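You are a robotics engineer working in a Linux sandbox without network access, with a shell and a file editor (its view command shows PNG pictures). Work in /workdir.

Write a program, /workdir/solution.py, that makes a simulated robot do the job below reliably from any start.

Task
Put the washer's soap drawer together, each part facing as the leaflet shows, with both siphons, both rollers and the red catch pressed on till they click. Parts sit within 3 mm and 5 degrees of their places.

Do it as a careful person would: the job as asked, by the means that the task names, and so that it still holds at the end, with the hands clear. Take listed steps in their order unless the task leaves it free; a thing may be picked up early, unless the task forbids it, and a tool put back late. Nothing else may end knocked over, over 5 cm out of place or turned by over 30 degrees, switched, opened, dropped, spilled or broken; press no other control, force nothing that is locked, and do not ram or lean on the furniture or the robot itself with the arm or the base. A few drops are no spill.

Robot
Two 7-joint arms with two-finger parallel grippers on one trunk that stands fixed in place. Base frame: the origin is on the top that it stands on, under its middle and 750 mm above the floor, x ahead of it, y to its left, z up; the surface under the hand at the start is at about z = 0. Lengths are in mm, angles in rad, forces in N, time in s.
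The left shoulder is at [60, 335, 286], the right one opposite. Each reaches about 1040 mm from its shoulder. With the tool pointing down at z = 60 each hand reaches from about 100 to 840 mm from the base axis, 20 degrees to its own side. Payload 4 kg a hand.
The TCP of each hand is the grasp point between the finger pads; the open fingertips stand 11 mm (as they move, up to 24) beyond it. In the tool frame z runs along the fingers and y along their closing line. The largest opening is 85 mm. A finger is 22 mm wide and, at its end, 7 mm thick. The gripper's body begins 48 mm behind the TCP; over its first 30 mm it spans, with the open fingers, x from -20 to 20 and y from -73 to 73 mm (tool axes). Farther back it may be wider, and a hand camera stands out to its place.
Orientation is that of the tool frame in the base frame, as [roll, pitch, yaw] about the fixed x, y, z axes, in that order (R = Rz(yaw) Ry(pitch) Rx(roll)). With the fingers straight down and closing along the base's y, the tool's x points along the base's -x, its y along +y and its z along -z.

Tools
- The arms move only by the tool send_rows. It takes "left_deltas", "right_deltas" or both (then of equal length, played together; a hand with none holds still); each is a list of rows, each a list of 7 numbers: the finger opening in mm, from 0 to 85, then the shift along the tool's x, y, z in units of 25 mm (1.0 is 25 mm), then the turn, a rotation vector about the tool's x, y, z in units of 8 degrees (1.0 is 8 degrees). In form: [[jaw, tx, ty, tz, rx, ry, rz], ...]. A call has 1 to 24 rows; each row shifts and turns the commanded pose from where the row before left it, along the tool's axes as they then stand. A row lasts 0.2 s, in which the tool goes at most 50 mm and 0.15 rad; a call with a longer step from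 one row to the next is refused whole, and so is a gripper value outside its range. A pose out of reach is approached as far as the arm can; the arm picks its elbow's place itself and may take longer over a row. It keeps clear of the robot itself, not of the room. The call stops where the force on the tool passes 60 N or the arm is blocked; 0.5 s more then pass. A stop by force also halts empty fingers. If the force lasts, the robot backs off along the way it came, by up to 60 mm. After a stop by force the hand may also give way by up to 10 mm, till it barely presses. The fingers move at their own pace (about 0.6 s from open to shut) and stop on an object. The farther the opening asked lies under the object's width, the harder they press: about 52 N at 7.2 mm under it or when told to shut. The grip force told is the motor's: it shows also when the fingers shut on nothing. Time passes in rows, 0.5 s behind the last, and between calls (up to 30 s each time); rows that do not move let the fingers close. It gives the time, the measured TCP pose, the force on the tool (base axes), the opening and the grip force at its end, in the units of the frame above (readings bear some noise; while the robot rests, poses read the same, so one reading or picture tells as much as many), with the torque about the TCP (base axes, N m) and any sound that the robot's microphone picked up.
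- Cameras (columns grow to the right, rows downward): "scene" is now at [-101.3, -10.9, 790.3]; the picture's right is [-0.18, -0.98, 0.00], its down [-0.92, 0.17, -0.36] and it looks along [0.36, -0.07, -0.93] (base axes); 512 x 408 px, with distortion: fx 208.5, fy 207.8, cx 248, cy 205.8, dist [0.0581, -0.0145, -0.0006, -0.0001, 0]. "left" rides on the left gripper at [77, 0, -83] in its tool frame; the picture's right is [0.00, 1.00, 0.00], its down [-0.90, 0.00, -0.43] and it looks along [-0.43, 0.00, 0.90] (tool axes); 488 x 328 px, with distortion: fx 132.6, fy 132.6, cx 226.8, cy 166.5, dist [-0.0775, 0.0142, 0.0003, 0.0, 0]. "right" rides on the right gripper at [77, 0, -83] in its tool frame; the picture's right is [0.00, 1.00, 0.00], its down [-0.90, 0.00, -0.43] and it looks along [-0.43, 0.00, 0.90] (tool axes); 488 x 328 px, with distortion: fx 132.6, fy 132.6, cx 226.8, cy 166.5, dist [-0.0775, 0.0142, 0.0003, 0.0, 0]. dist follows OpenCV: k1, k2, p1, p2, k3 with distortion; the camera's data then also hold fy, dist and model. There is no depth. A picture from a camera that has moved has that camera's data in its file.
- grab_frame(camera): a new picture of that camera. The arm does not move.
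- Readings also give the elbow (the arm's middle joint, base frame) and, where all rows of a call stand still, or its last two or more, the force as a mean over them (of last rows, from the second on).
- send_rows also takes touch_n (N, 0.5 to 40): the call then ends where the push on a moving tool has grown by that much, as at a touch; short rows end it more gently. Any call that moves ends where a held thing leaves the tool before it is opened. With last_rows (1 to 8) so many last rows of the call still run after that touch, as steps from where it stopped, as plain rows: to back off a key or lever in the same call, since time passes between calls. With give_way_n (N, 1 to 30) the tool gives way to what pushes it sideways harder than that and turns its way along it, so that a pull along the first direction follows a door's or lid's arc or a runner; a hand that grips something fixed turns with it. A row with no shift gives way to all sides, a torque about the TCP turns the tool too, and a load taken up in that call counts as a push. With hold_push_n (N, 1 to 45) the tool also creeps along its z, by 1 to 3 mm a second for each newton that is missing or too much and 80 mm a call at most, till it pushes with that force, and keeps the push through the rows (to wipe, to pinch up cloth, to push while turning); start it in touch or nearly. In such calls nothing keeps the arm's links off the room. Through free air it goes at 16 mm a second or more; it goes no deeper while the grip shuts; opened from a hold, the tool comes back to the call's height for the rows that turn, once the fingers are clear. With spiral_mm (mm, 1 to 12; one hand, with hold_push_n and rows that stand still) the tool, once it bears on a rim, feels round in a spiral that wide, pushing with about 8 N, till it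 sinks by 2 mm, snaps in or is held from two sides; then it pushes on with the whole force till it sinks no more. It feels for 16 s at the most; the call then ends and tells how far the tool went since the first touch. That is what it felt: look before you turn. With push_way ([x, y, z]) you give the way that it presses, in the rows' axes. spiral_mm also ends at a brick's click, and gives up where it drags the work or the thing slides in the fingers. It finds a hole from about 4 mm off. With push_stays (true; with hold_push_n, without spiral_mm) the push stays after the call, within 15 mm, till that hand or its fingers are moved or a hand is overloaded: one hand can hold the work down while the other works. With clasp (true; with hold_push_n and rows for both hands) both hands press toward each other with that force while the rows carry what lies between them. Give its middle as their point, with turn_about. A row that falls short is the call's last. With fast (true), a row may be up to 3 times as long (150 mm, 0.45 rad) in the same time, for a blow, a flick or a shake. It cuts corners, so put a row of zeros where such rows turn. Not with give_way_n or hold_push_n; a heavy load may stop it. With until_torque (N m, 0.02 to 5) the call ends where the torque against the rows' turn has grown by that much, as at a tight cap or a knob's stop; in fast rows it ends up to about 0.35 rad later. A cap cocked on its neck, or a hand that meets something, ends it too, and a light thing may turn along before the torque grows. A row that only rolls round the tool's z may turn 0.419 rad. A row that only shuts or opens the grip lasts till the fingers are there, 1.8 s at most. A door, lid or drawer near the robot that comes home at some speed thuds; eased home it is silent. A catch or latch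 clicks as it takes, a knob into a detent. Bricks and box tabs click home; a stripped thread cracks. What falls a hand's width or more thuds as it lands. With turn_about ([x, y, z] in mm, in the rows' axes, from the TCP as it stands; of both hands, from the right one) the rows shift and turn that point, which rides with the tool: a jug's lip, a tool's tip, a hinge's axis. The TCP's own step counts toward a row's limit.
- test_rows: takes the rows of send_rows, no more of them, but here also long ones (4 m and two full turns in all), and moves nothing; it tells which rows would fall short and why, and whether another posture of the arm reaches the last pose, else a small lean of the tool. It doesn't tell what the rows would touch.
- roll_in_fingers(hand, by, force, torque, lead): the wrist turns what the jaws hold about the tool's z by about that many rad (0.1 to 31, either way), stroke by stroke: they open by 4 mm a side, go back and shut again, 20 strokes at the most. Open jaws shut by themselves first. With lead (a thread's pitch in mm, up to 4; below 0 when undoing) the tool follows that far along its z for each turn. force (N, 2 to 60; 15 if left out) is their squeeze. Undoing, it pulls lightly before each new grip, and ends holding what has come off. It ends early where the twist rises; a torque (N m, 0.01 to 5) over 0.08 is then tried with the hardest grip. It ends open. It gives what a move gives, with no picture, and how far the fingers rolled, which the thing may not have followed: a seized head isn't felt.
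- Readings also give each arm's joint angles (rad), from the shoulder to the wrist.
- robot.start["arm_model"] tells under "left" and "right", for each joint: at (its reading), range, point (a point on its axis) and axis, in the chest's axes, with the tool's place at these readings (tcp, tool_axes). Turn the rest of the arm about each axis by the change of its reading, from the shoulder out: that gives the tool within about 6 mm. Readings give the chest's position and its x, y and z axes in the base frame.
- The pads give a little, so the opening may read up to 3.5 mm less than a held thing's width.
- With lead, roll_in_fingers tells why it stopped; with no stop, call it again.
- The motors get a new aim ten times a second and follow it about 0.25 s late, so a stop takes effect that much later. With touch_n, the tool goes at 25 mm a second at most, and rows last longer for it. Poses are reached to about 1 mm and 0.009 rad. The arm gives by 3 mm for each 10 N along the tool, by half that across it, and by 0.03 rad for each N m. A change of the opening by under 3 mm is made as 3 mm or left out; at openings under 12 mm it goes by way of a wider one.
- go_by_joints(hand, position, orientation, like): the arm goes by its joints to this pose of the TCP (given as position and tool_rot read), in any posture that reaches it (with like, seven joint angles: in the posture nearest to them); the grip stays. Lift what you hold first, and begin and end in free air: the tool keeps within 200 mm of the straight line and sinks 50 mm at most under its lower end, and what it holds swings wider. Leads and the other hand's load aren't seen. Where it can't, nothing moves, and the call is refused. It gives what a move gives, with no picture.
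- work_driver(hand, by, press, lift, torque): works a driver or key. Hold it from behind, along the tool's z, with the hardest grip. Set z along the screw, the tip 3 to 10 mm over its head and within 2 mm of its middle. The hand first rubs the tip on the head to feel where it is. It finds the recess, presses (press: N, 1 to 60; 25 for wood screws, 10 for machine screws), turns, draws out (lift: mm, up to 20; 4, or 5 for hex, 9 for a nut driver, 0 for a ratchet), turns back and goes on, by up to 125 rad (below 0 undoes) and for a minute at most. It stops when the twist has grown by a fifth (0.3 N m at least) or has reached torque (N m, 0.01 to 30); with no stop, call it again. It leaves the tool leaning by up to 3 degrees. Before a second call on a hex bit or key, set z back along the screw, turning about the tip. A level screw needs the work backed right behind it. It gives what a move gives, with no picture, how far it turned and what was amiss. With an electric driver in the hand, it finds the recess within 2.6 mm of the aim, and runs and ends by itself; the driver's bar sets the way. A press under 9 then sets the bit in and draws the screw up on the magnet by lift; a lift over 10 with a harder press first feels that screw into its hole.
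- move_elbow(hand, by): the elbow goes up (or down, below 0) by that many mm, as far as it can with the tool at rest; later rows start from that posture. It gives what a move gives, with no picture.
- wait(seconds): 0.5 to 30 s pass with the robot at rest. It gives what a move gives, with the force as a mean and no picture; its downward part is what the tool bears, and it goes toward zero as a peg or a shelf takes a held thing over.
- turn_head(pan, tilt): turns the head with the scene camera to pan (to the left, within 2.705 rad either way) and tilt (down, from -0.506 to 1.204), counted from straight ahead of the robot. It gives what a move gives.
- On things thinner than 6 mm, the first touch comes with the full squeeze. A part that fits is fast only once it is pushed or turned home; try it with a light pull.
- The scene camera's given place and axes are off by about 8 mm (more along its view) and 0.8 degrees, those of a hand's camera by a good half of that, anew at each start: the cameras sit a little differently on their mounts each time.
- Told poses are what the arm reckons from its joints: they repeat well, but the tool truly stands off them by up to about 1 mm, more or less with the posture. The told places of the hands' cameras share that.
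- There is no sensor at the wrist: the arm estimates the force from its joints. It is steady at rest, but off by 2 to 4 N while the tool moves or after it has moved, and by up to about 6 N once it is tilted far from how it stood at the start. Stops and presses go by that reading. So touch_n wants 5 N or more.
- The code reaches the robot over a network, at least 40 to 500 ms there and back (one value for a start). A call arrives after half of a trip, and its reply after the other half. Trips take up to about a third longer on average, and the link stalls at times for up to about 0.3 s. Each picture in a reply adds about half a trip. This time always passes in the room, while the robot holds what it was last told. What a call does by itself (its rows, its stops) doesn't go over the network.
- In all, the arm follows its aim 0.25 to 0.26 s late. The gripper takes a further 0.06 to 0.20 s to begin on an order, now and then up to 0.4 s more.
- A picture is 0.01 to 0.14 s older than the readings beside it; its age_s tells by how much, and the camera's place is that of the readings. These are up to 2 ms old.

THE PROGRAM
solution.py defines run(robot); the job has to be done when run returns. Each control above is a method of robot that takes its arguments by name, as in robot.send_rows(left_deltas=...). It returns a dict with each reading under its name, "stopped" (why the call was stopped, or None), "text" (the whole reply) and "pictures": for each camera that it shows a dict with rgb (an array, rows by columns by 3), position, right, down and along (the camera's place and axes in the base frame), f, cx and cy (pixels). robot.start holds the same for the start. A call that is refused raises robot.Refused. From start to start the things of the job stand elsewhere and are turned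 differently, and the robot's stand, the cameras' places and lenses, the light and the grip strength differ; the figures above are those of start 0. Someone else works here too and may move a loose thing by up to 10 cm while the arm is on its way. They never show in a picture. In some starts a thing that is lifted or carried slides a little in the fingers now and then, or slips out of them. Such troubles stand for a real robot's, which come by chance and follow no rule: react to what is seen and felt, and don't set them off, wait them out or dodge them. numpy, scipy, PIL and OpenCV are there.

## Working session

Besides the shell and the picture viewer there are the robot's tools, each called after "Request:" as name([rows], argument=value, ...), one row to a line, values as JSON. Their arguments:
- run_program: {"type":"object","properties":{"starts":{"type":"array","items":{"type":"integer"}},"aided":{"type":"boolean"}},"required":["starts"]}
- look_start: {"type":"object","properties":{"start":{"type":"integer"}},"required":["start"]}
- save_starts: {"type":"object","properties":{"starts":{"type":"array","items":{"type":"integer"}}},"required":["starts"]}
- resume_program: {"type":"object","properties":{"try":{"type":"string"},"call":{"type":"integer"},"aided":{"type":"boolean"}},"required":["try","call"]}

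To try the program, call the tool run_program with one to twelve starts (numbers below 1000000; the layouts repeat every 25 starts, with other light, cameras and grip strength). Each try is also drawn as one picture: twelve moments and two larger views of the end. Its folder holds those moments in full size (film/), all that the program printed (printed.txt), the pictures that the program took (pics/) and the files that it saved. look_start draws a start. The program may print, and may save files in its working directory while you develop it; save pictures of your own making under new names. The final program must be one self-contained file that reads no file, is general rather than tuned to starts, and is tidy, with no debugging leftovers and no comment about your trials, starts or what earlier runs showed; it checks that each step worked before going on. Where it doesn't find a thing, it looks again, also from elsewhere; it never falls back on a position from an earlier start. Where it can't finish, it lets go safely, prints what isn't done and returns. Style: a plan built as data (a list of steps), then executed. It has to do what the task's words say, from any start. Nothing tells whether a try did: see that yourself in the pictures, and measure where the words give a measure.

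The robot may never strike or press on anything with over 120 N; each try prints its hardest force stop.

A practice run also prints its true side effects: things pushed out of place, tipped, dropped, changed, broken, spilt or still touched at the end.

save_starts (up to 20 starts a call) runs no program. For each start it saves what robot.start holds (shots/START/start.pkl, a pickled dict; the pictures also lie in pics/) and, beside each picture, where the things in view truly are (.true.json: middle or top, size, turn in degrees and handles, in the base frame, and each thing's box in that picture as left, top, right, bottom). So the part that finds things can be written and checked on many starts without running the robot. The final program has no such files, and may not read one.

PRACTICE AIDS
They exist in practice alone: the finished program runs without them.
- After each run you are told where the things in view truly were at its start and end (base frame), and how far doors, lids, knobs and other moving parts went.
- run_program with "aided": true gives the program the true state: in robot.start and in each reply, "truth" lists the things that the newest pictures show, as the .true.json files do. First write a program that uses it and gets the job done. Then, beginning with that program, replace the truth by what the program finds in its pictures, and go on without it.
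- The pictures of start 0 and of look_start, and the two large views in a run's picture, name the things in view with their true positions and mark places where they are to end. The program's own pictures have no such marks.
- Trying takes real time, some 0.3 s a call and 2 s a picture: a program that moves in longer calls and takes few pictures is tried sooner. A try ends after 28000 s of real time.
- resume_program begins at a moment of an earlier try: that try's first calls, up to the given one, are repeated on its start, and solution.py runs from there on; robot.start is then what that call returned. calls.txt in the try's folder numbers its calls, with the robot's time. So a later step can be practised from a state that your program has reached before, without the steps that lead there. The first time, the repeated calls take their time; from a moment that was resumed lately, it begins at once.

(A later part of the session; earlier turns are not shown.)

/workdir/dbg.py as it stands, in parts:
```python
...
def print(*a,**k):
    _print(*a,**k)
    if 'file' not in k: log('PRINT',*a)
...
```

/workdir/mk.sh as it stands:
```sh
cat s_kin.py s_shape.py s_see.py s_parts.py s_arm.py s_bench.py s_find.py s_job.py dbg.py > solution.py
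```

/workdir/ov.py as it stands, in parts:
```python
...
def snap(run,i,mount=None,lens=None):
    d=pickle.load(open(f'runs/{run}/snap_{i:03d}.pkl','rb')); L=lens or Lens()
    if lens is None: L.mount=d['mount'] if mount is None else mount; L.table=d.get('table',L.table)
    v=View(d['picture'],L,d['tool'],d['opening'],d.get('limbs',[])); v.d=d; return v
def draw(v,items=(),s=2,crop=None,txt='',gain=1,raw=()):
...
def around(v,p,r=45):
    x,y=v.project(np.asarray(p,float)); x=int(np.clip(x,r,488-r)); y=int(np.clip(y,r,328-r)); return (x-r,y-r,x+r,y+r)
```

Request:
run_program(starts=[25,26,27,28,29,30,31,33,38,40,43,48], aided=true)

```text
start 25: the program ran to its end; ended at 891 s after 351 calls; force stops 0; side effects: none; picture: runs/022_start25/film.png
truly, at the start (base frame, mm): soap drawer body middle [260.0, -134.0, 30.0], turned -107.0 degrees; softener cover middle [344.0, 235.0, 22.0], turned 180.0 degrees; bleach cover middle [193.0, 165.0, 19.0], turned -103.0 degrees; wide gate middle [420.0, 186.0, 42.0], turned -100.0 degrees; narrow gate middle [436.0, 276.0, 42.0], turned -100.0 degrees; drawer front panel middle [316.0, -466.0, 41.0], turned -11.0 degrees; softener siphon middle [235.0, 221.0, 24.0], turned -100.0 degrees; bleach siphon middle [251.0, 309.0, 24.0], turned -100.0 degrees; glide roller middle [284.0, -388.0, 11.0], turned -5.0 degrees; glide roller middle [329.0, -376.0, 11.0], turned -101.0 degrees; release catch middle [405.0, -391.0, 19.0], turned -101.0 degrees; soap drawer leaflet middle [585.0, -100.0, 133.0], turned -90.0 degrees; soap drawer trim tray middle [323.0, -431.0, 6.0], turned -101.0 degrees; soap drawer insert tray middle [332.0, 249.0, 10.0], turned -100.0 degrees
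truly, at the end (base frame, mm): soap drawer body middle [257.0, -140.0, 30.0], turned -107.0 degrees; softener cover middle [304.0, -161.0, 62.0], turned -107.0 degrees; bleach cover middle [200.0, -130.0, 62.0], turned -107.0 degrees; wide gate middle [298.0, -95.0, 42.0], turned -107.0 degrees; narrow gate middle [397.0, -3.0, 2.0], turned -33.0 degrees; drawer front panel middle [126.0, -101.0, 38.0], turned -107.0 degrees; glide roller middle [395.0, -111.0, 53.0], turned -36.0 degrees; release catch middle [363.0, -172.0, 61.0], turned -107.0 degrees; soap drawer leaflet middle [585.0, -100.0, 133.0], turned -90.0 degrees; soap drawer insert tray middle [331.0, 249.0, 10.0], turned -100.0 degrees; soap drawer trim tray middle [323.0, -431.0, 6.0], turned -101.0 degrees
truly, parts that move: spray bottle trigger turns from 0 (shut) to 20 (open) degrees: -0 at the start, -0 to -0 on the way, -0 at the end
narrow gate: the left arm is blocked: it met something
narrow gate: it isn't where it was seen
narrow gate: no hand can bring the narrow gate to its seat
narrow gate: no hand can bring the narrow gate to its seat
narrow gate: no hand can bring the narrow gate to its seat
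narrow gate: no hand can bring the narrow gate to its seat
narrow gate: no hand can bring the narrow gate to its seat
narrow gate: no hand can bring the narrow gate to its seat
narrow gate: no hand can bring the narrow gate to its seat
narrow gate: no hand can bring the narrow gate to its seat
narrow gate: no hand can bring the narrow gate to its seat
narrow gate: no hand can bring the narrow gate to its seat
narrow gate: no hand can bring the narrow gate to its seat
narrow gate: no hand can bring the narrow gate to its seat
narrow gate: no hand can bring the narrow gate to its seat
narrow gate: no hand can bring the narrow gate to its seat
not done: narrow gate
TRUTH BAD ['narrow gate']
sim 888s real 1280s

start 26: the program ran to its end; ended at 746 s after 336 calls; force stops 0; side effects: none; picture: runs/022_start26/film.png
truly, at the start (base frame, mm): soap drawer body middle [308.0, -125.0, 30.0], turned 164.0 degrees; softener cover middle [307.0, 274.0, 22.0], turned 171.0 degrees; bleach cover middle [234.0, 170.0, 21.0], turned 80.0 degrees; wide gate middle [417.0, 190.0, 42.0], turned -100.0 degrees; narrow gate middle [433.0, 280.0, 42.0], turned -100.0 degrees; drawer front panel middle [334.0, -446.0, 41.0], turned 5.0 degrees; softener siphon middle [232.0, 225.0, 24.0], turned -100.0 degrees; bleach siphon middle [248.0, 313.0, 24.0], turned -100.0 degrees; glide roller middle [265.0, -403.0, 11.0], turned 27.0 degrees; glide roller middle [322.0, -356.0, 11.0], turned -85.0 degrees; release catch middle [399.0, -350.0, 19.0], turned -85.0 degrees; soap drawer leaflet middle [589.0, -59.0, 133.0], turned -90.0 degrees; soap drawer trim tray middle [331.0, -410.0, 6.0], turned -85.0 degrees; soap drawer insert tray middle [328.0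, 253.0, 10.0], turned -100.0 degrees
truly, at the end (base frame, mm): soap drawer body middle [301.0, -125.0, 30.0], turned 166.0 degrees; softener cover middle [282.0, -173.0, 62.0], turned 166.0 degrees; bleach cover middle [308.0, -68.0, 62.0], turned 166.0 degrees; wide gate middle [347.0, -164.0, 42.0], turned -14.0 degrees; narrow gate middle [248.0, -87.0, 42.0], turned -14.0 degrees; drawer front panel middle [335.0, 7.0, 38.0], turned 166.0 degrees; glide roller middle [205.0, -228.0, 53.0], turned 30.0 degrees; glide roller middle [337.0, -261.0, 53.0], turned 0.0 degrees; release catch middle [274.0, -232.0, 61.0], turned 166.0 degrees; soap drawer leaflet middle [589.0, -59.0, 133.0], turned -90.0 degrees; soap drawer trim tray middle [331.0, -410.0, 6.0], turned -85.0 degrees; soap drawer insert tray middle [328.0, 253.0, 10.0], turned -100.0 degrees
truly, parts that move: spray bottle trigger turns from 0 (shut) to 20 (open) degrees: -0 at the start, -0 to -0 on the way, -0 at the end
done
TRUTH OK []
sim 744s real 1158s

start 27: the program ran to its end; ended at 760 s after 350 calls; force stops 0; side effects: none; picture: runs/022_start27/film.png
truly, at the start (base frame, mm): soap drawer body middle [294.0, -194.0, 30.0], turned -169.0 degrees; softener cover middle [306.0, 140.0, 22.0], turned 89.0 degrees; bleach cover middle [431.0, 166.0, 18.0], turned -171.0 degrees; wide gate middle [403.0, 58.0, 42.0], turned -82.0 degrees; narrow gate middle [390.0, 149.0, 42.0], turned -82.0 degrees; drawer front panel middle [328.0, -554.0, 41.0], turned -5.0 degrees; softener siphon middle [217.0, 32.0, 24.0], turned -82.0 degrees; bleach siphon middle [204.0, 121.0, 24.0], turned -82.0 degrees; glide roller middle [256.0, -458.0, 11.0],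 turned -95.0 degrees; glide roller middle [331.0, -464.0, 11.0], turned -95.0 degrees; release catch middle [407.0, -470.0, 19.0], turned -95.0 degrees; soap drawer leaflet middle [585.0, -200.0, 133.0], turned -90.0 degrees; soap drawer trim tray middle [331.0, -519.0, 6.0], turned -95.0 degrees; soap drawer insert tray middle [300.0, 90.0, 10.0], turned -82.0 degrees
truly, at the end (base frame, mm): soap drawer body middle [292.0, -201.0, 30.0], turned -169.0 degrees; softener cover middle [295.0, -252.0, 62.0], turned -169.0 degrees; bleach cover middle [274.0, -146.0, 62.0], turned -169.0 degrees; wide gate middle [351.0, -217.0, 42.0], turned -169.0 degrees; narrow gate middle [227.0, -190.0, 42.0], turned 11.0 degrees; drawer front panel middle [266.0, -67.0, 38.0], turned -169.0 degrees; glide roller middle [248.0, -335.0, 53.0], turned -50.0 degrees; release catch middle [312.0, -310.0, 61.0], turned -169.0 degrees; soap drawer leaflet middle [585.0, -200.0, 133.0], turned -90.0 degrees; soap drawer insert tray middle [299.0, 90.0, 10.0], turned -82.0 degrees; soap drawer trim tray middle [331.0, -520.0, 6.0], turned -95.0 degrees; water filter base middle [170.0, -110.0, -196.0], turned -90.0 degrees
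truly, parts that move: spray bottle trigger turns from 0 (shut) to 20 (open) degrees: -0 at the start, -0 to -0 on the way, -0 at the end
bleach cover: it lies otherwise than it seemed
wide gate: it isn't in the fingers
wide gate: it isn't in the fingers
done
TRUTH OK []
sim 758s real 1204s

start 28: the program ran to its end; ended at 774 s after 347 calls; force stops 0; side effects: none; picture: runs/022_start28/film.png
truly, at the start (base frame, mm): soap drawer body middle [306.0, -102.0, 30.0], turned 90.0 degrees; softener cover middle [325.0, 305.0, 22.0], turned 72.0 degrees; bleach cover middle [312.0, 173.0, 22.0], turned -139.0 degrees; wide gate middle [425.0, 188.0, 42.0], turned -88.0 degrees; narrow gate middle [422.0, 280.0, 42.0], turned -88.0 degrees; drawer front panel middle [322.0, -439.0, 41.0], turned 5.0 degrees; softener siphon middle [237.0, 184.0, 24.0], turned -88.0 degrees; bleach siphon middle [234.0, 274.0, 24.0], turned -88.0 degrees; glide roller middle [286.0, -558.0, 7.0], turned -26.0 degrees; glide roller middle [310.0, -350.0, 11.0], turned -85.0 degrees; release catch middle [386.0, -343.0, 19.0], turned -85.0 degrees; soap drawer leaflet middle [580.0, -60.0, 133.0], turned -90.0 degrees; soap drawer trim tray middle [319.0, -404.0, 6.0], turned -85.0 degrees; soap drawer insert tray middle [326.0, 232.0, 10.0], turned -88.0 degrees
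truly, at the end (base frame, mm): soap drawer body middle [311.0, -93.0, 30.0], turned 90.0 degrees; softener cover middle [261.0, -86.0, 62.0], turned 90.0 degrees; bleach cover middle [370.0, -85.0, 62.0], turned 90.0 degrees; wide gate middle [286.0, -147.0, 42.0], turned 90.0 degrees; narrow gate middle [335.0, -31.0, 42.0], turned -90.0 degrees; drawer front panel middle [448.0, -92.0, 38.0], turned 90.0 degrees; softener siphon middle [295.0, -37.0, 14.0], turned -59.0 degrees; glide roller middle [188.0, -25.0, 53.0], turned 102.0 degrees; glide roller middle [188.0, -161.0, 53.0], turned -124.0 degrees; release catch middle [201.0, -93.0, 61.0], turned 90.0 degrees; soap drawer leaflet middle [580.0, -60.0, 133.0], turned -90.0 degrees; soap drawer insert tray middle [326.0, 232.0, 10.0], turned -88.0 degrees; soap drawer trim tray middle [319.0, -404.0, 6.0], turned -85.0 degrees
truly, parts that move: spray bottle trigger turns from 0 (shut) to 20 (open) degrees: -0 at the start, -0 to -0 on the way, -0 at the end
softener siphon: the right arm is blocked: it met something
softener siphon: no hand can bring the softener siphon to its seat
softener siphon: no hand can bring the softener siphon to its seat
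softener siphon: no hand can bring the softener siphon to its seat
softener siphon: no hand can bring the softener siphon to its seat
softener siphon: no hand can bring the softener siphon to its seat
softener siphon: no hand can bring the softener siphon to its seat
softener siphon: no hand can bring the softener siphon to its seat
softener cover: it doesn't go in
left roller: it isn't where it was seen
softener siphon: no hand can bring the softener siphon to its seat
softener siphon: no hand can bring the softener siphon to its seat
softener siphon: no hand can bring the softener siphon to its seat
softener siphon: no hand can bring the softener siphon to its seat
softener siphon: no hand can bring the softener siphon to its seat
softener siphon: no hand can bring the softener siphon to its seat
softener siphon: no hand can bring the softener siphon to its seat
softener siphon: no hand can bring the softener siphon to its seat
not done: softener siphon
TRUTH BAD ['softener siphon']
sim 772s real 1174s

start 29: the program ran to its end; ended at 804 s after 364 calls; force stops 0; side effects: none; picture: runs/022_start29/film.png
truly, at the start (base frame, mm): soap drawer body middle [282.0, -136.0, 30.0], turned -92.0 degrees; softener cover middle [309.0, 269.0, 22.0], turned -105.0 degrees; bleach cover middle [298.0, 176.0, 22.0], turned -13.0 degrees; wide gate middle [379.0, 155.0, 42.0], turned -105.0 degrees; narrow gate middle [403.0, 244.0, 42.0], turned -105.0 degrees; drawer front panel middle [307.0, -413.0, 41.0], turned -5.0 degrees; softener siphon middle [198.0, 206.0, 24.0], turned -105.0 degrees; bleach siphon middle [222.0, 293.0, 24.0], turned -105.0 degrees; glide roller middle [285.0, -543.0, 7.0], turned 160.0 degrees; glide roller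 middle [310.0, -322.0, 11.0], turned -95.0 degrees; release catch middle [386.0, -329.0, 19.0], turned -95.0 degrees; soap drawer leaflet middle [575.0, -101.0, 133.0], turned -89.0 degrees; soap drawer insert tray middle [297.0, 226.0, 10.0], turned -105.0 degrees; soap drawer trim tray middle [310.0, -377.0, 6.0], turned -95.0 degrees
truly, at the end (base frame, mm): soap drawer body middle [290.0, -145.0, 30.0], turned -92.0 degrees; softener cover middle [340.0, -154.0, 62.0], turned -92.0 degrees; bleach cover middle [232.0, -151.0, 62.0], turned -92.0 degrees; wide gate middle [318.0, -92.0, 42.0], turned -91.0 degrees; narrow gate middle [265.0, -206.0, 42.0], turned -92.0 degrees; drawer front panel middle [153.0, -141.0, 38.0], turned -92.0 degrees; glide roller middle [411.0, -216.0, 53.0], turned 124.0 degrees; glide roller middle [415.0, -80.0, 53.0], turned -19.0 degrees; release catch middle [400.0, -148.0, 61.0], turned -92.0 degrees; soap drawer leaflet middle [575.0, -101.0, 133.0], turned -89.0 degrees; soap drawer trim tray middle [310.0, -378.0, 6.0], turned -95.0 degrees; soap drawer insert tray middle [297.0, 226.0, 10.0], turned -105.0 degrees; bug lantern base middle [170.0, -270.0, -201.0], turned -90.0 degrees; enamel canner middle [500.0, -240.0, -174.0], turned -90.0 degrees; water filter base middle [170.0, -10.0, -196.0], turned -90.0 degrees
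truly, parts that move: spray bottle trigger turns from 0 (shut) to 20 (open) degrees: -0 at the start, -0 to -0 on the way, -0 at the end
front panel: it isn't in the fingers
done
TRUTH OK []
sim 802s real 1264s

start 30: the program ran to its end; ended at 628 s after 337 calls; force stops 0; side effects: none; picture: runs/022_start30/film.png
truly, at the start (base frame, mm): soap drawer body middle [305.0, -115.0, 30.0], turned -112.0 degrees; softener cover middle [300.0, 262.0, 22.0], turned 0.0 degrees; bleach cover middle [319.0, 140.0, 22.0], turned -77.0 degrees; wide gate middle [415.0, 161.0, 42.0], turned -77.0 degrees; narrow gate middle [394.0, 250.0, 42.0], turned -77.0 degrees; drawer front panel middle [354.0, -498.0, 41.0], turned 7.0 degrees; softener siphon middle [232.0, 119.0, 24.0], turned -77.0 degrees; bleach siphon middle [211.0, 206.0, 24.0], turned -77.0 degrees; glide roller middle [239.0, -413.0, 11.0], turned -105.0 degrees; glide roller middle [339.0, -408.0, 11.0], turned -83.0 degrees; release catch middle [415.0, -400.0, 19.0], turned -83.0 degrees; soap drawer leaflet middle [583.0, -25.0, 133.0], turned -92.0 degrees; soap drawer insert tray middle [309.0, 184.0, 10.0], turned -77.0 degrees; soap drawer trim tray middle [350.0, -462.0, 6.0], turned -83.0 degrees
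truly, at the end (base frame, mm): soap drawer body middle [302.0, -123.0, 30.0], turned -111.0 degrees; softener cover middle [347.0, -147.0, 62.0], turned -111.0 degrees; bleach cover middle [246.0, -108.0, 62.0], turned -112.0 degrees; wide gate middle [346.0, -82.0, 42.0], turned -111.0 degrees; narrow gate middle [257.0, -172.0, 42.0], turned -111.0 degrees; drawer front panel middle [174.0, -73.0, 38.0], turned -111.0 degrees; glide roller middle [392.0, -231.0, 53.0], turned -117.0 degrees; glide roller middle [441.0, -104.0, 53.0], turned -132.0 degrees; release catch middle [405.0, -163.0, 61.0], turned -111.0 degrees; soap drawer leaflet middle [583.0, -25.0, 133.0], turned -92.0 degrees; soap drawer insert tray middle [308.0, 183.0, 10.0], turned -76.0 degrees; soap drawer trim tray middle [350.0, -463.0, 6.0], turned -83.0 degrees
truly, parts that move: spray bottle trigger turns from 0 (shut) to 20 (open) degrees: -0 at the start, -0 to -0 on the way, -0 at the end
wide gate: it isn't in the fingers
done
TRUTH OK []
sim 627s real 1014s

start 31: the program ran to its end; ended at 733 s after 335 calls; force stops 0; side effects: none; picture: runs/022_start31/film.png
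truly, at the start (base frame, mm): soap drawer body middle [289.0, -118.0, 30.0], turned -80.0 degrees; softener cover middle [336.0, 303.0, 22.0], turned -151.0 degrees; bleach cover middle [377.0, 177.0, 22.0], turned -156.0 degrees; wide gate middle [427.0, 191.0, 42.0], turned -80.0 degrees; narrow gate middle [411.0, 281.0, 42.0], turned -80.0 degrees; drawer front panel middle [334.0, -452.0, 41.0], turned 7.0 degrees; softener siphon middle [242.0, 159.0, 24.0], turned -80.0 degrees; bleach siphon middle [226.0, 248.0, 24.0], turned -80.0 degrees; glide roller middle [250.0, -341.0, 11.0], turned 28.0 degrees; glide roller middle [318.0, -363.0, 11.0], turned -83.0 degrees; release catch middle [394.0, -353.0, 19.0], turned -83.0 degrees; soap drawer leaflet middle [585.0, -100.0, 133.0], turned -90.0 degrees; soap drawer insert tray middle [322.0, 220.0, 10.0], turned -80.0 degrees; soap drawer trim tray middle [329.0, -417.0, 6.0], turned -83.0 degrees
truly, at the end (base frame, mm): soap drawer body middle [296.0, -121.0, 30.0], turned -80.0 degrees; softener cover middle [347.0, -119.0, 62.0], turned -79.0 degrees; bleach cover middle [241.0, -140.0, 62.0], turned -80.0 degrees; wide gate middle [313.0, -64.0, 42.0], turned 101.0 degrees; narrow gate middle [284.0, -186.0, 42.0], turned -80.0 degrees; drawer front panel middle [162.0, -146.0, 38.0], turned -80.0 degrees; glide roller middle [430.0, -166.0, 53.0], turned -8.0 degrees; glide roller middle [405.0, -32.0, 53.0], turned -65.0 degrees; release catch middle [405.0, -101.0, 61.0], turned -79.0 degrees; soap drawer leaflet middle [585.0, -100.0, 133.0], turned -90.0 degrees; soap drawer insert tray middle [323.0, 220.0, 10.0], turned -80.0 degrees; soap drawer trim tray middle [329.0, -417.0, 6.0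], turned -83.0 degrees
truly, parts that move: spray bottle trigger turns from 0 (shut) to 20 (open) degrees: -0 at the start, -0 to -0 on the way, -0 at the end
bleach cover: no hand can bring the bleach cover to its seat
bleach cover: no hand can bring the bleach cover to its seat
bleach cover: no hand can bring the bleach cover to its seat
bleach cover: no hand can bring the bleach cover to its seat
bleach cover: no hand can bring the bleach cover to its seat
bleach cover: no hand can bring the bleach cover to its seat
bleach cover: no hand can bring the bleach cover to its seat
bleach cover: no hand can bring the bleach cover to its seat
done
TRUTH OK []
sim 732s real 1148s

start 33: the program ran to its end; ended at 767 s after 343 calls; force stops 0; side effects: none; picture: runs/022_start33/film.png
truly, at the start (base frame, mm): soap drawer body middle [261.0, -88.0, 30.0], turned -93.0 degrees; softener cover middle [279.0, 370.0, 21.0], turned -136.0 degrees; bleach cover middle [278.0, 155.0, 19.0], turned -12.0 degrees; wide gate middle [375.0, 231.0, 42.0], turned -85.0 degrees; narrow gate middle [368.0, 322.0, 42.0], turned -85.0 degrees; drawer front panel middle [271.0, -371.0, 41.0], turned -9.0 degrees; softener siphon middle [188.0, 217.0, 24.0], turned -85.0 degrees; bleach siphon middle [180.0, 307.0, 24.0], turned -85.0 degrees; glide roller middle [200.0, -307.0, 11.0], turned 9.0 degrees; glide roller middle [280.0, -280.0, 11.0], turned -99.0 degrees; release catch middle [356.0, -292.0, 19.0], turned -99.0 degrees; soap drawer leaflet middle [538.0, -19.0, 133.0], turned -89.0 degrees; soap drawer trim tray middle [277.0, -336.0, 6.0], turned -99.0 degrees; soap drawer insert tray middle [274.0, 269.0, 10.0], turned -85.0 degrees
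truly, at the end (base frame, mm): soap drawer body middle [263.0, -88.0, 30.0], turned -96.0 degrees; softener cover middle [311.0, -101.0, 62.0], turned -96.0 degrees; bleach cover middle [204.0, -89.0, 62.0], turned -96.0 degrees; wide gate middle [295.0, -37.0, 42.0], turned -96.0 degrees; narrow gate middle [232.0, -146.0, 42.0], turned 84.0 degrees; drawer front panel middle [127.0, -73.0, 38.0], turned -96.0 degrees; glide roller middle [392.0, -34.0, 53.0], turned -58.0 degrees; release catch middle [373.0, -100.0, 61.0], turned -97.0 degrees; soap drawer leaflet middle [538.0, -19.0, 133.0], turned -89.0 degrees; soap drawer trim tray middle [277.0, -336.0, 6.0], turned -99.0 degrees; soap drawer insert tray middle [274.0, 269.0, 10.0], turned -85.0 degrees
truly, parts that move: spray bottle trigger turns from 0 (shut) to 20 (open) degrees: -0 at the start, -0 to -0 on the way, -0 at the end
done
TRUTH OK []
sim 765s real 1243s

start 38: the program ran to its end; ended at 690 s after 317 calls; force stops 0; side effects: none; picture: runs/022_start38/film.png
truly, at the start (base frame, mm): soap drawer body middle [326.0, -138.0, 30.0], turned -11.0 degrees; softener cover middle [109.0, 150.0, 21.0], turned 27.0 degrees; bleach cover middle [207.0, 62.0, 22.0], turned -44.0 degrees; wide gate middle [277.0, 130.0, 42.0], turned -44.0 degrees; narrow gate middle [212.0, 195.0, 42.0], turned -44.0 degrees; drawer front panel middle [662.0, -386.0, 41.0], turned 48.0 degrees; softener siphon middle [144.0, -3.0, 24.0], turned -44.0 degrees; glide roller middle [554.0, -421.0, 11.0], turned -86.0 degrees; glide roller middle [591.0, -329.0, 11.0], turned -42.0 degrees; release catch middle [643.0, -272.0, 19.0], turned -42.0 degrees; soap drawer leaflet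 middle [555.0, 60.0, 133.0], turned -45.0 degrees; soap drawer trim tray middle [635.0, -362.0, 6.0], turned -42.0 degrees
truly, at the end (base frame, mm): soap drawer body middle [328.0, -136.0, 30.0], turned -14.0 degrees; softener cover middle [347.0, -90.0, 62.0], turned -14.0 degrees; bleach cover middle [321.0, -195.0, 62.0], turned -14.0 degrees; wide gate middle [281.0, -98.0, 42.0], turned 166.0 degrees; narrow gate middle [381.0, -174.0, 42.0], turned 166.0 degrees; drawer front panel middle [295.0, -269.0, 38.0], turned -14.0 degrees; glide roller middle [423.0, -33.0, 53.0], turned -24.0 degrees; glide roller middle [291.0, -1.0, 53.0], turned -112.0 degrees; release catch middle [354.0, -29.0, 61.0], turned -14.0 degrees; soap drawer leaflet middle [555.0, 60.0, 133.0], turned -45.0 degrees; soap drawer insert tray middle [175.0, 93.0, 10.0], turned -44.0 degrees; blind slat middle [-50.0, 869.0, 335.0], turned to -5.0 degrees (shut -5.0, open 75.0); blind slat middle [-50.0, 869.0, 356.0], turned to -5.0 degrees (shut -5.0, open 75.0); blind slat middle [-50.0, 869.0, 315.0], turned to -5.0 degrees (shut -5.0, open 75.0); blind slat middle [-50.0, 869.0, 294.0], turned to -5.0 degrees (shut -5.0, open 75.0); blind slat middle [-50.0, 869.0, 273.0], turned to -5.0 degrees (shut -5.0, open 75.0)
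truly, parts that move: spray bottle trigger turns from 0 (shut) to 20 (open) degrees: -0 at the start, -0 to -0 on the way, -0 at the end; blind slat turns from -5 (shut) to 75 (open) degrees: -5 at the start, -5 to -5 on the way, -5 at the end; blind slat turns from -5 (shut) to 75 (open) degrees: -5 at the start, -5 to -5 on the way, -5 at the end; blind slat turns from -5 (shut) to 75 (open) degrees: -5 at the start, -5 to -5 on the way, -5 at the end; blind slat turns from -5 (shut) to 75 (open) degrees: -5 at the start, -5 to -5 on the way, -5 at the end; blind slat turns from -5 (shut) to 75 (open) degrees: -5 at the start, -5 to -5 on the way, -5 at the end
softener cover: the right arm is blocked: the other one can't make way
wide gate: the right arm is blocked: the other one can't make way
done
TRUTH BAD ['bleach siphon']
sim 688s real 1131s

start 40: the program ran to its end; ended at 637 s after 316 calls; force stops 0; side effects: none; picture: runs/022_start40/film.png
truly, at the start (base frame, mm): soap drawer body middle [272.0, -102.0, 30.0], turned -89.0 degrees; softener cover middle [242.0, 261.0, 21.0], turned -14.0 degrees; bleach cover middle [263.0, 98.0, 22.0], turned 169.0 degrees; wide gate middle [373.0, 154.0, 42.0], turned -78.0 degrees; narrow gate middle [354.0, 244.0, 42.0], turned -78.0 degrees; drawer front panel middle [263.0, -562.0, 41.0], turned -16.0 degrees; softener siphon middle [188.0, 118.0, 24.0], turned -78.0 degrees; bleach siphon middle [170.0, 206.0, 24.0], turned -78.0 degrees; glide roller middle [192.0, -427.0, 11.0], turned 117.0 degrees; glide roller middle [282.0, -473.0, 11.0], turned -106.0 degrees; release catch middle [357.0, -494.0, 19.0], turned -106.0 degrees; soap drawer leaflet middle [528.0,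 -147.0, 133.0], turned -91.0 degrees; spray bottle trigger middle [400.0, -799.0, 97.0], turned to -0.0 degrees (shut 0.0, open 20.0); soap drawer trim tray middle [272.0, -527.0, 6.0], turned -106.0 degrees; soap drawer insert tray middle [267.0, 180.0, 10.0], turned -78.0 degrees; spray bottle middle [400.0, -835.0, 7.0], turned -90.0 degrees
truly, at the end (base frame, mm): soap drawer body middle [271.0, -109.0, 30.0], turned -88.0 degrees; softener cover middle [322.0, -114.0, 62.0], turned -88.0 degrees; bleach cover middle [214.0, -118.0, 62.0], turned -89.0 degrees; wide gate middle [295.0, -54.0, 42.0], turned 91.0 degrees; narrow gate middle [249.0, -172.0, 42.0], turned 91.0 degrees; drawer front panel middle [134.0, -113.0, 38.0], turned -88.0 degrees; glide roller middle [396.0, -174.0, 53.0], turned 60.0 degrees; glide roller middle [392.0, -38.0, 53.0], turned 105.0 degrees; release catch middle [382.0, -106.0, 61.0], turned -89.0 degrees; soap drawer leaflet middle [528.0, -147.0, 133.0], turned -91.0 degrees; soap drawer insert tray middle [267.0, 180.0, 10.0], turned -78.0 degrees
truly, parts that move: spray bottle trigger turns from 0 (shut) to 20 (open) degrees: -0 at the start, -0 to -0 on the way, -0 at the end
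done
TRUTH OK []
sim 635s real 1040s

start 43: the program ran to its end; ended at 685 s after 320 calls; force stops 0; side effects: none; picture: runs/022_start43/film.png
truly, at the start (base frame, mm): soap drawer body middle [237.0, -93.0, 30.0], turned -112.0 degrees; softener cover middle [331.0, 299.0, 22.0], turned -176.0 degrees; bleach cover middle [282.0, 192.0, 22.0], turned -92.0 degrees; wide gate middle [380.0, 187.0, 42.0], turned -92.0 degrees; narrow gate middle [383.0, 279.0, 42.0], turned -92.0 degrees; drawer front panel middle [272.0, -399.0, 41.0], turned -5.0 degrees; softener siphon middle [192.0, 195.0, 24.0], turned -92.0 degrees; bleach siphon middle [195.0, 285.0, 24.0], turned -92.0 degrees; glide roller middle [199.0, -302.0, 11.0], turned -95.0 degrees; glide roller middle [274.0, -308.0, 11.0], turned -95.0 degrees; release catch middle [351.0, -315.0, 19.0], turned -95.0 degrees; soap drawer leaflet middle [535.0, -50.0, 133.0], turned -90.0 degrees; soap drawer trim tray middle [275.0, -363.0, 6.0], turned -95.0 degrees; soap drawer insert tray middle [284.0, 237.0, 10.0], turned -92.0 degrees
truly, at the end (base frame, mm): soap drawer body middle [241.0, -97.0, 30.0], turned -112.0 degrees; softener cover middle [284.0, -122.0, 62.0], turned -112.0 degrees; bleach cover middle [185.0, -82.0, 62.0], turned -112.0 degrees; wide gate middle [286.0, -56.0, 42.0], turned -112.0 degrees; narrow gate middle [196.0, -145.0, 42.0], turned -112.0 degrees; drawer front panel middle [114.0, -46.0, 38.0], turned -112.0 degrees; glide roller middle [330.0, -206.0, 53.0], turned 49.0 degrees; glide roller middle [380.0, -79.0, 53.0], turned 95.0 degrees; release catch middle [344.0, -138.0, 61.0], turned -112.0 degrees; soap drawer leaflet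 middle [535.0, -50.0, 133.0], turned -90.0 degrees; soap drawer trim tray middle [275.0, -363.0, 6.0], turned -95.0 degrees; soap drawer insert tray middle [284.0, 237.0, 10.0], turned -92.0 degrees
truly, parts that move: spray bottle trigger turns from 0 (shut) to 20 (open) degrees: -0 at the start, -0 to -0 on the way, -0 at the end
done
TRUTH OK []
sim 683s real 1094s

start 48: the program ran to its end; ended at 615 s after 307 calls; force stops 0; side effects: none; picture: runs/022_start48/film.png
truly, at the start (base frame, mm): soap drawer body middle [354.0, 222.0, 30.0], turned -92.0 degrees; softener cover middle [370.0, 552.0, 21.0], turned 33.0 degrees; bleach cover middle [343.0, 426.0, 22.0], turned -94.0 degrees; wide gate middle [440.0, 416.0, 42.0], turned -94.0 degrees; narrow gate middle [447.0, 508.0, 42.0], turned -94.0 degrees; drawer front panel middle [367.0, -174.0, 41.0], turned -1.0 degrees; softener siphon middle [253.0, 433.0, 24.0], turned -94.0 degrees; bleach siphon middle [260.0, 523.0, 24.0], turned -94.0 degrees; glide roller middle [309.0, -109.0, 11.0], turned -14.0 degrees; glide roller middle [364.0, -83.0, 11.0], turned -91.0 degrees; release catch middle [441.0, -85.0, 19.0], turned -91.0 degrees; soap drawer insert tray middle [346.0, 471.0, 10.0], turned -94.0 degrees; soap drawer leaflet middle [625.0, 175.0, 133.0], turned -92.0 degrees; soap drawer trim tray middle [368.0, -138.0, 6.0], turned -91.0 degrees
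truly, at the end (base frame, mm): soap drawer body middle [356.0, 221.0, 30.0], turned -92.0 degrees; softener cover middle [405.0, 212.0, 62.0], turned -92.0 degrees; bleach cover middle [297.0, 216.0, 62.0], turned -92.0 degrees; wide gate middle [383.0, 274.0, 42.0], turned -92.0 degrees; narrow gate middle [330.0, 161.0, 42.0], turned -92.0 degrees; drawer front panel middle [219.0, 225.0, 38.0], turned -92.0 degrees; glide roller middle [477.0, 149.0, 53.0], turned 101.0 degrees; glide roller middle [481.0, 285.0, 53.0], turned 31.0 degrees; release catch middle [466.0, 217.0, 61.0], turned -92.0 degrees; soap drawer leaflet middle [625.0, 175.0, 133.0], turned -92.0 degrees; soap drawer insert tray middle [346.0, 471.0, 10.0], turned -94.0 degrees; soap drawer trim tray middle [368.0, -138.0, 6.0], turned -91.0 degrees; spray bottle trigger middle [500.0, -499.0, 97.0], turned to -0.0 degrees (shut 0.0, open 20.0)
truly, parts that move: spray bottle trigger turns from 0 (shut) to 20 (open) degrees: -0 at the start, -0 to -0 on the way, -0 at the end
done
TRUTH OK []
sim 613s real 1001s
```

```bash
cd /workdir; python sm.py 022 | cut -c1-200 | grep -v "locate tray\|confirm tray"
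```

```text
022_start25 ss:* bs:* sc: bc: wg: ng:! lr:* rr:* rc:* fp:
     [471 c186] lJ at [411.2 20.3 188.5] F [ 1.7 -0.1 -2.5] w 0.0 g 41.0 ['heard: thud', 'stopped (left hand): the held thing left the tool; the commanded pose is now the measured one'] 
     [471 c186] PRINT narrow gate: the left arm is blocked: it met something 
     [482 c190] ~~MOVED narrow gate [436.0, 276.0, 42.0] -100.0 0 -> [397.0, -3.0, 2.0] -33.0 90 [0.0, 4.0] 
     [497 c194] locate narrow gate NO v[54, 55, 56] sup 0.60 col 0.15 lin 0.65 shown 0.54 [ 506.7 -738.5 0. -77.6 0. ] err [ 492.6 -557.1 35.5 -0. -0. -44.6] tilt 90 <<<< x3
     [528 c200] locate narrow gate ok v[57, 58, 59] sup 0.52 col 0.65 lin 0.20 shown 1.00 [ 373.4 -9.5 0. -100.9 0. ] err [-16.3 -18.3 35.5 0. -0. -67.9] tilt 90 <<<< x2
     [540 c205] confirm narrow gate NO v[60, 61] sup 0.19 col -0.16 lin -0.03 shown 0.99 [ 373.9 -9.3 0. -102. 0. ] err [-16. -17.8 35.5 0. 0. -69. ] tilt 90 <<<< 
     [540 c205] PRINT narrow gate: it isn't where it was seen 
     [631 c226] PRINT narrow gate: no hand can bring the narrow gate to its seat x14
     [888 c349] PRINT not done: narrow gate 
     [888 c351] PRINT TRUTH BAD ['narrow gate'] 
022_start26 ss:* bs:* sc: bc: wg: ng: lr:* rr:* rc:* fp:
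     [620 c277] ~~MOVED release catch [399.0, -350.0, 19.0] -85.0 0 -> [419.0, 59.0, 15.0] 30.0 0 [0.0, 30.0] 
022_start27 ss:* bs:S(-0.1,-1.8,0.0)* sc: bc: wg: ng: lr:* rr:* rc:* fp:
     [342 c122] PRINT bleach cover: it lies otherwise than it seemed 
     [406 c164] l at [403.6 56.7 107.3] F [ 2.3 -3.6 -2.7] w 0.0 g 31.1 ['stopped in row 3 (left hand): the held thing left the tool; the commanded pose is now the measured one'] x2
     [409 c166] PRINT wide gate: it isn't in the fingers x2
022_start28 ss:! bs:S(2.6,1.0,0.0)* sc: sc: bc: wg: ng: lr:* rr:* rc:* fp:
     [172 c42] rJ at [261.9 -67.7 187.4] F [-2.2 0.2 -1.2] w 0.0 g 29.6 ['heard: thud', 'stopped (right hand): the held thing left the tool; the commanded pose is now the measured one'] 
     [172 c42] PRINT softener siphon: the right arm is blocked: it met something 
     [196 c47] ~~MOVED softener siphon [237.0, 184.0, 24.0] -88.0 0 -> [291.0, -48.0, 13.0] -58.0 90 [2.0, 25.0] 
     [209 c51] locate softener siphon ok v[19, 20, 21] sup 0.59 col 0.57 lin 0.17 shown 0.96 [278.1 -53.8 0. -34.7 0. ] err [ -2. -14. 7. -0. -0. 0.] tilt 90 <<<< 
     [209 c51] PRINT softener siphon: no hand can bring the softener siphon to its seat x15
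     [336 c103] PRINT softener cover: it doesn't go in 
     [490 c216] confirm left roller NO v[59, 60, 61] sup 0.64 col 0.27 lin 0.40 shown 1.00 [ 309.7 -349.6 4. -174. 0. ] err [ 0.4 87.8 0. -0. 0. 0. ] tilt 0 <<<< 
     [490 c216] PRINT left roller: it isn't where it was seen 
     [772 c345] PRINT not done: softener siphon 
     [772 c347] PRINT TRUTH BAD ['softener siphon'] 
022_start29 ss:S(0.7,-2.2,-0.1)* bs:S(2.1,0.9,0.0)* sc: bc: wg: ng: lr:* rr:S(-0.7,-0.4,-8.9)* rc:* fp:
     [681 c311] ~~MOVED drawer front panel [306.0, -413.0, 41.0] -5.0 0 -> [277.0, 6.0, 37.0] 180.0 0 [0.0, 74.0] x2
     [694 c320] l at [279.9 15.3 185.4] F [-0.8 0.5 -1.5] w 0.0 g 36.0 ['stopped in row 3 (left hand): the held thing left the tool; the commanded pose is now the measured one'] 
     [695 c321] PRINT front panel: it isn't in the fingers 
022_start30 ss:* bs:* sc: bc: wg: ng: lr:* rr:* rc:* fp:
     [334 c158] l at [414.5 159.8 107.5] F [ 0.8 -2.1 -1.6] w 0.0 g 30.7 ['stopped in row 3 (left hand): the held thing left the tool; the commanded pose is now the measured one'] 
     [336 c160] PRINT wide gate: it isn't in the fingers 
022_start31 ss:* bs:S(1.6,-1.2,0.0)* sc: wg: ng: lr:* rr:* rc:* fp: bc:
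     [332 c118] PRINT bleach cover: no hand can bring the bleach cover to its seat x8
022_start33 ss:* bs:* sc: bc: wg: ng: lr:S(0.6,-2.8,0.0)* rr:* rc:S(0.8,-1.8,0.0)* fp:
     [560 c242] REFUSED Blocked('the left arm is blocked: it found no way there; nothing moved') 
     [708 c313] ~~MOVED drawer front panel [271.0, -371.0, 41.0] -9.0 0 -> [240.0, 125.0, 37.0] 0.0 0 [0.0, 74.0] 
022_start38 ss:* bs:* sc: bc: wg: ng: lr:S(2.0,-0.8,0.0)* rr:* rc:* fp:
     [244 c86] PRINT softener cover: the right arm is blocked: the other one can't make way 
     [360 c150] PRINT wide gate: the right arm is blocked: the other one can't make way 
     [688 c315] seatcheck bleach siphon ok v[86, 87, 88] shown 0.00 s0 0.00 err [-4.5 -3.5 0. -0. -0. -0. ] tilt 0 <<<< 
     [688 c317] PRINT TRUTH BAD ['bleach siphon'] 
022_start40 ss:* bs:* sc: bc: wg: ng: lr:* rr:* rc:* fp:
022_start43 ss:S(-0.3,0.1,-24.6)* bs:* sc: bc: wg: ng: lr:* rr:S(0.2,-0.7,-9.1)* rc:* fp:
     [530 c242] REFUSED Blocked('the left arm is blocked: it found no way there; nothing moved') 
022_start48 ss:* bs:* sc: bc: wg: ng: lr:* rr:* rc:* fp:
```

```bash
cd /workdir && awk '/>> take wide gate/{f=1} />> insert/{if(f)exit} f' runs/022_start27/log.txt | cut -c1-200 | grep -v "J  at\|tray\|look_round"; echo; awk '/>> take wide gate/{f=1} /PRINT/{if(f)exit} f' runs/022_start30/log.txt | cut -c1-200 | tail -7; echo;  grep -B7 "thud" runs/022_start25/log.txt runs/022_start28/log.txt -h | cut -c1-160
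```

```text
[393 c154] >> take wide gate
[398 c157]    l  at [477.2  66.8 135.4] F [ 1.3 -0.8 -1.4] w 18.0 g 0.0 
[398 c158] confirm wide gate ok v[46, 47] sup 0.65 col 1.20 lin 0.53 shown 1.00 [403.4  56.9   4.   98.1   0. ] err [ 1.1  0.2 -0.5  0.  -0.   0.1] tilt 0
[400 c159]    l  at [403.   56.6 135. ] F [ 1.4 -1.2  0.7] w 12.8 g 0.1 
[402 c160]    l {'touch_n': 10} at [403.6  56.9 108.4] F [ 1.3 -1.3  0.4] w 12.8 g 0.2 
[402 c161] confirm wide gate ok v[46, 47, 48] sup 0.77 col 1.15 lin 0.56 shown 0.98 [403.4  57.    4.   98.5   0. ] err [ 1.1  0.2 -0.5  0.  -0.   0.5] tilt 0
[404 c162]    l {'touch_n': 8} at [403.3  56.7  87.4] F [ 2.1 -1.1 -0.5] w 12.8 g 0.1 
[405 c163]    l  at [403.2  56.9  87.2] F [ 1.7 -0.6 -0.7] w 4.0 g 35.3 
[406 c164]    l  at [403.6  56.7 107.3] F [ 2.3 -3.6 -2.7] w 0.0 g 31.1 ['stopped in row 3 (left hand): the held thing left the tool; the commanded pose is now the measured one']
[408 c165]    l  at [403.5  56.9 185.6] F [ 1.2 -0.5 -1.4] w 0.0 g 31.5 
[409 c166]    l  at [403.8  56.8 185.2] F [ 1.2 -0.6 -1. ] w 12.8 g 0.2 
[409 c166] PRINT wide gate: it isn't in the fingers
[429 c172] confirm narrow gate ok v[49, 50, 51] sup 0.72 col 0.78 lin 0.34 shown 1.00 [390.1 146.    4.   99.4   0. ] err [ 3.  -0.3 -0.5 -0.   0.   1.4] tilt 0
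[429 c172] locate wide gate ok v[49, 50, 51] sup 0.77 col 0.99 lin 0.37 shown 1.00 [403.3  56.4   4.   98.7   0. ] err [ 0.5 -0.8 -0.5 -0.   0.   0.7] tilt 0
[429 c172] >> take wide gate
[441 c175]    l  at [478.1  67.3 134.4] F [ 2.  -1.4 -0.7] w 18.0 g 0.0 
[441 c176] confirm wide gate ok v[52, 53] sup 0.68 col 1.16 lin 0.52 shown 1.00 [403.8  56.7   4.   98.4   0. ] err [ 0.3 -0.2 -0.5 -0.   0.   0.4] tilt 0
[443 c177]    l  at [402.7  56.6 135.2] F [ 1.6 -2.7 -1.3] w 12.8 g 0.0 
[445 c178]    l {'touch_n': 10} at [404.   56.8 108.8] F [-0.4  0.3 -0.5] w 12.8 g 0.1 
[445 c179] confirm wide gate ok v[52, 53, 54] sup 0.71 col 1.11 lin 0.57 shown 0.98 [403.8  56.7   4.   98.1   0. ] err [ 0.2 -0.3 -0.5 -0.   0.   0.1] tilt 0
[447 c180]    l {'touch_n': 8} at [404.1  56.4  86.6] F [ 2.1 -0.5  0. ] w 12.8 g 0.1 
[448 c181]    l  at [404.   56.4  86.9] F [ 1.7 -1.   0.4] w 4.0 g 35.0 
[450 c182]    l  at [403.9  56.5 107.1] F [ 2.5 -1.9 -1.1] w 0.0 g 31.2 ['stopped in row 3 (left hand): the held thing left the tool; the commanded pose is now the measured one']
[451 c183]    l  at [404.1  56.7 184.9] F [ 2.2 -0.3 -0.8] w 0.0 g 31.1 
[452 c184]    l  at [404.   56.4 185.1] F [ 2.  -0.3 -0.8] w 12.8 g 0.0 
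[452 c184] PRINT wide gate: it isn't in the fingers
[472 c190] confirm narrow gate ok v[55, 56, 57] sup 0.76 col 0.76 lin 0.30 shown 1.00 [390.1 145.9   4.   99.    0. ] err [ 3.1 -0.4 -0.5  0.   0.   1. ] tilt 0
[472 c190] locate wide gate ok v[55, 56, 57] sup 0.81 col 0.97 lin 0.37 shown 1.00 [403.2  56.9   4.  -82.    0. ] err [ 1.2  0.  -0.5  0.  -0.   0. ] tilt 0
[472 c190] >> take wide gate
[478 c193]    l  at [328.3  45.9 134.7] F [ 2.  -0.8 -1.1] w 18.0 g 0.1 
[478 c194] confirm wide gate ok v[58, 59] sup 0.66 col 1.20 lin 0.47 shown 1.00 [403.4  56.6   4.  -81.8   0. ] err [ 1.5  0.2 -0.5 -0.   0.   0.2] tilt 0
[480 c195]    l  at [403.6  56.9 135.4] F [ 1.7  0.5 -2.5] w 12.8 g 0.1 
[482 c196]    l {'touch_n': 10} at [403.1  56.7 108.8] F [ 1.7 -0.7 -2.9] w 12.8 g 0.1 
[482 c197] confirm wide gate ok v[58, 59, 60] sup 0.78 col 1.12 lin 0.54 shown 1.00 [403.4  56.4   4.  -81.2   0. ] err [ 1.6  0.2 -0.5 -0.   0.   0.8] tilt 0
[484 c198]    l {'touch_n': 8} at [403.5  56.2  86.6] F [ 0.5 -0.1  0.2] w 12.8 g 0.2 
[485 c199]    l  at [403.5  56.5  86.9] F [0.3 0.  0.4] w 4.0 g 34.8 
[487 c200]    l  at [403.5  56.5 107.4] F [ 1.2 -0.8 -0.6] w 4.0 g 34.7 
[488 c201]    l  at [403.7  56.5 185.2] F [ 3.   0.7 -2. ] w 4.0 g 34.7 
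[488 c201] took left Hold(width=4, pinch=(0, 0, 67), depth=16, closing=0, cost=0) tilt 0 detour False

[330 c154]    l {'touch_n': 10} at [414.6 160.  108.3] F [ 0.4 -1.6  1.1] w 12.7 g 0.1 
[330 c155] confirm wide gate ok v[44, 45, 46] sup 0.79 col 1.00 lin 0.52 shown 1.00 [414.8 159.6   4.  -76.2   0. ] err [ 1.3 -0.5 -0.5 -0.   0.   0.8] tilt 0
[331 c156]    l {'touch_n': 8} at [415.1 159.7  87. ] F [ 0.  -2.1  1.5] w 12.7 g 0.0 
[332 c157]    l  at [415.  159.8  86.9] F [ 0.  -2.   1.5] w 4.1 g 34.4 
[334 c158]    l  at [414.5 159.8 107.5] F [ 0.8 -2.1 -1.6] w 0.0 g 30.7 ['stopped in row 3 (left hand): the held thing left the tool; the commanded pose is now the measured one']
[335 c159]    l  at [414.9 160.1 186.3] F [-1.1 -2.2 -0.3] w 0.0 g 31.0 
[336 c160]    l  at [414.8 160.2 185. ] F [-0.3 -1.3 -1. ] w 12.7 g 0.0 

[458 c181]    l {'touch_n': 8} at [433.9 276.6  86.5] F [ 3.5 -0.4  0.6] w 12.8 g 0.0 
[459 c182]    l  at [435.  276.4  86.9] F [ 3.  -1.7 -0.1] w 12.8 g 0.1 
[461 c183]    l  at [435.  276.4  86.8] F [ 3.2 -1.8 -0.1] w 4.1 g 46.4 
[462 c184]    l  at [435.1 275.6 107.4] F [ 0.7  0.3 -2.1] w 4.1 g 46.5 
[464 c185]    l  at [434.3 275.4 184.8] F [ 2.1  1.1 -2.7] w 4.1 g 47.3 
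[464 c185] took left Hold(width=4, pinch=(0, 0, 67), depth=16, closing=0, cost=0) tilt 0 detour False
[464 c185] >> insert narrow gate left
[471 c186]    lJ  at [411.2  20.3 188.5] F [ 1.7 -0.1 -2.5] w 0.0 g 41.0 ['heard: thud', 'stopped (left hand): the held thing left the tool; the commanded pose 
--
[163 c37] confirm softener siphon ok v[16, 17, 18] sup 0.99 col 1.16 lin 0.70 shown 1.00 [ 235.9  184.6    4.  -111.7    0. ] err [-0.6 -1.1  0.  -0.  -0.  -0. 
[165 c38]    r {'touch_n': 8} at [236.  184.9  47.6] F [ 2.1 -0.3 -0.3] w 28.0 g 0.1 
[166 c39]    r  at [236.  184.9  47.5] F [ 1.9 -0.5 -0.2] w 18.9 g 38.2 
[167 c40]    r  at [236.3 185.2  67.7] F [ 1.5 -0.6 -0.4] w 18.9 g 38.3 
[169 c41]    r  at [236.4 185.4 185.7] F [ 0.5  0.3 -0.8] w 18.9 g 37.7 
[169 c41] took right Hold(width=18.8, pinch=(0, 0, 30), depth=20, closing=0, cost=0) tilt 0 detour False
[169 c41] >> insert softener siphon right
[172 c42]    rJ  at [261.9 -67.7 187.4] F [-2.2  0.2 -1.2] w 0.0 g 29.6 ['heard: thud', 'stopped (right hand): the held thing left the tool; the commanded pose 
```

```bash
cd /workdir && sed -n '160,166p' runs/022_start27/calls.txt | cut -c1-260; cat > solution.py <<'E'
def run(robot):
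    def show(r):
        t=[x for x in robot.grab_frame(camera='left').get('truth',[]) if x['name'] in('wide gate','soap drawer insert tray')]
        print(r['time_s'],r['left_position'],r['left_contact_force'],r['left_width'],r['left_grip_force'],r['stopped'],[(x['centre'],x['tilt']) for x in t])
    show(robot.start)
    for k in range(8):
        show(robot.send_rows(left_deltas=[[0,0,0,-0.12,0,0,0]]))
E
```

```text
160 401.7 s send_rows
161 401.9 s grab_frame
162 403.9 s send_rows
163 405.0 s send_rows
164 406.5 s send_rows
165 407.9 s send_rows
166 409.0 s send_rows
```

Request:
resume_program(try="022_start27", call=163, aided=true)

```text
start 27: the program ran to its end; ended at 416 s after 17 calls; force stops 0; side effects: sd wide gate is still touched; picture: runs/023_start27/film.png
truly, at the start (base frame, mm): soap drawer body middle [294.0, -194.0, 30.0], turned -169.0 degrees; softener cover middle [306.0, 140.0, 22.0], turned 89.0 degrees; bleach cover middle [431.0, 166.0, 18.0], turned -171.0 degrees; wide gate middle [403.0, 58.0, 42.0], turned -82.0 degrees; narrow gate middle [390.0, 149.0, 42.0], turned -82.0 degrees; drawer front panel middle [328.0, -554.0, 41.0], turned -5.0 degrees; softener siphon middle [217.0, 32.0, 24.0], turned -82.0 degrees; bleach siphon middle [204.0, 121.0, 24.0], turned -82.0 degrees; glide roller middle [256.0, -458.0, 11.0], turned -95.0 degrees; glide roller middle [331.0, -464.0, 11.0], turned -95.0 degrees; release catch middle [407.0, -470.0, 19.0], turned -95.0 degrees; soap drawer leaflet middle [585.0, -200.0, 133.0], turned -90.0 degrees; soap drawer trim tray middle [331.0, -519.0, 6.0], turned -95.0 degrees; soap drawer insert tray middle [300.0, 90.0, 10.0], turned -82.0 degrees
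truly, at the end (base frame, mm): soap drawer body middle [291.0, -201.0, 30.0], turned -169.0 degrees; softener cover middle [294.0, -251.0, 62.0], turned -169.0 degrees; bleach cover middle [274.0, -145.0, 62.0], turned -169.0 degrees; wide gate middle [403.0, 58.0, 53.0], turned -82.0 degrees; narrow gate middle [390.0, 149.0, 42.0], turned -82.0 degrees; drawer front panel middle [328.0, -554.0, 41.0], turned -5.0 degrees; glide roller middle [256.0, -458.0, 11.0], turned -95.0 degrees; glide roller middle [331.0, -464.0, 11.0], turned -95.0 degrees; release catch middle [407.0, -470.0, 19.0], turned -95.0 degrees; soap drawer insert tray middle [300.0, 90.0, 10.0], turned -82.0 degrees; soap drawer leaflet middle [585.0, -200.0, 133.0], turned -90.0 degrees; soap drawer trim tray middle [331.0, -519.0, 6.0], turned -95.0 degrees; brush head shell middle [175.0, 190.0, -194.0], turned -90.0 degrees; water filter base middle [170.0, -110.0, -196.0], turned -90.0 degrees
truly, parts that move: spray bottle trigger turns from 0 (shut) to 20 (open) degrees: -0 at the start, -0 to -0 on the way, -0 at the end
405.0 [403.3, 56.8, 87.1] [1.7, -0.6, -0.7] 4.0 34.7 None [([403.0, 58.0, 42.0], 0), ([300.0, 90.0, 10.0], 0)]
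406.4 [403.1, 56.7, 90.3] [1.4, -1.8, -0.8] 4.8 0.0 None [([404.0, 57.0, 42.0], 0), ([300.0, 90.0, 10.0], 0)]
407.6 [403.8, 56.3, 93.0] [0.4, -1.6, -0.3] 4.0 34.6 None [([404.0, 57.0, 44.0], 0), ([300.0, 90.0, 10.0], 0)]
408.9 [403.7, 56.4, 96.4] [0.4, -1.1, -0.8] 4.0 35.2 None [([404.0, 57.0, 47.0], 0), ([300.0, 90.0, 10.0], 0)]
410.2 [403.9, 56.5, 99.2] [0.9, -1.2, -1.8] 5.2 0.1 None [([404.0, 58.0, 42.0], 1), ([300.0, 90.0, 10.0], 0)]
411.6 [403.9, 56.2, 102.2] [0.9, -1.5, -1.9] 4.0 35.4 None [([404.0, 58.0, 45.0], 1), ([300.0, 90.0, 10.0], 0)]
412.9 [403.9, 56.4, 105.3] [1.4, -2.1, -0.9] 4.0 35.1 None [([404.0, 58.0, 47.0], 1), ([300.0, 90.0, 10.0], 0)]
414.2 [403.9, 56.2, 107.8] [1.8, -1.6, -0.9] 4.0 34.4 None [([403.0, 58.0, 50.0], 1), ([300.0, 90.0, 10.0], 0)]
415.5 [403.5, 56.6, 111.1] [1.4, -0.9, -0.8] 4.0 34.5 None [([403.0, 58.0, 53.0], 0), ([300.0, 90.0, 10.0], 0)]
```

```bash
cd /workdir && sh mk.sh
python - <<'E'
from ov import *
ims=[]
for run,ids,p in (('022_start28',(19,20,21),(291,-48,13)),('022_start25',(57,58,59),(397,-3,2))):
    for i in ids:
        v=snap(run,i); ims.append(draw(v,s=4,crop=around(v,p,50)))
cv2.imwrite('o.png',np.vstack([np.hstack(ims[:3]),np.hstack(ims[3:])]))
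E
```

```text
(no output)
```

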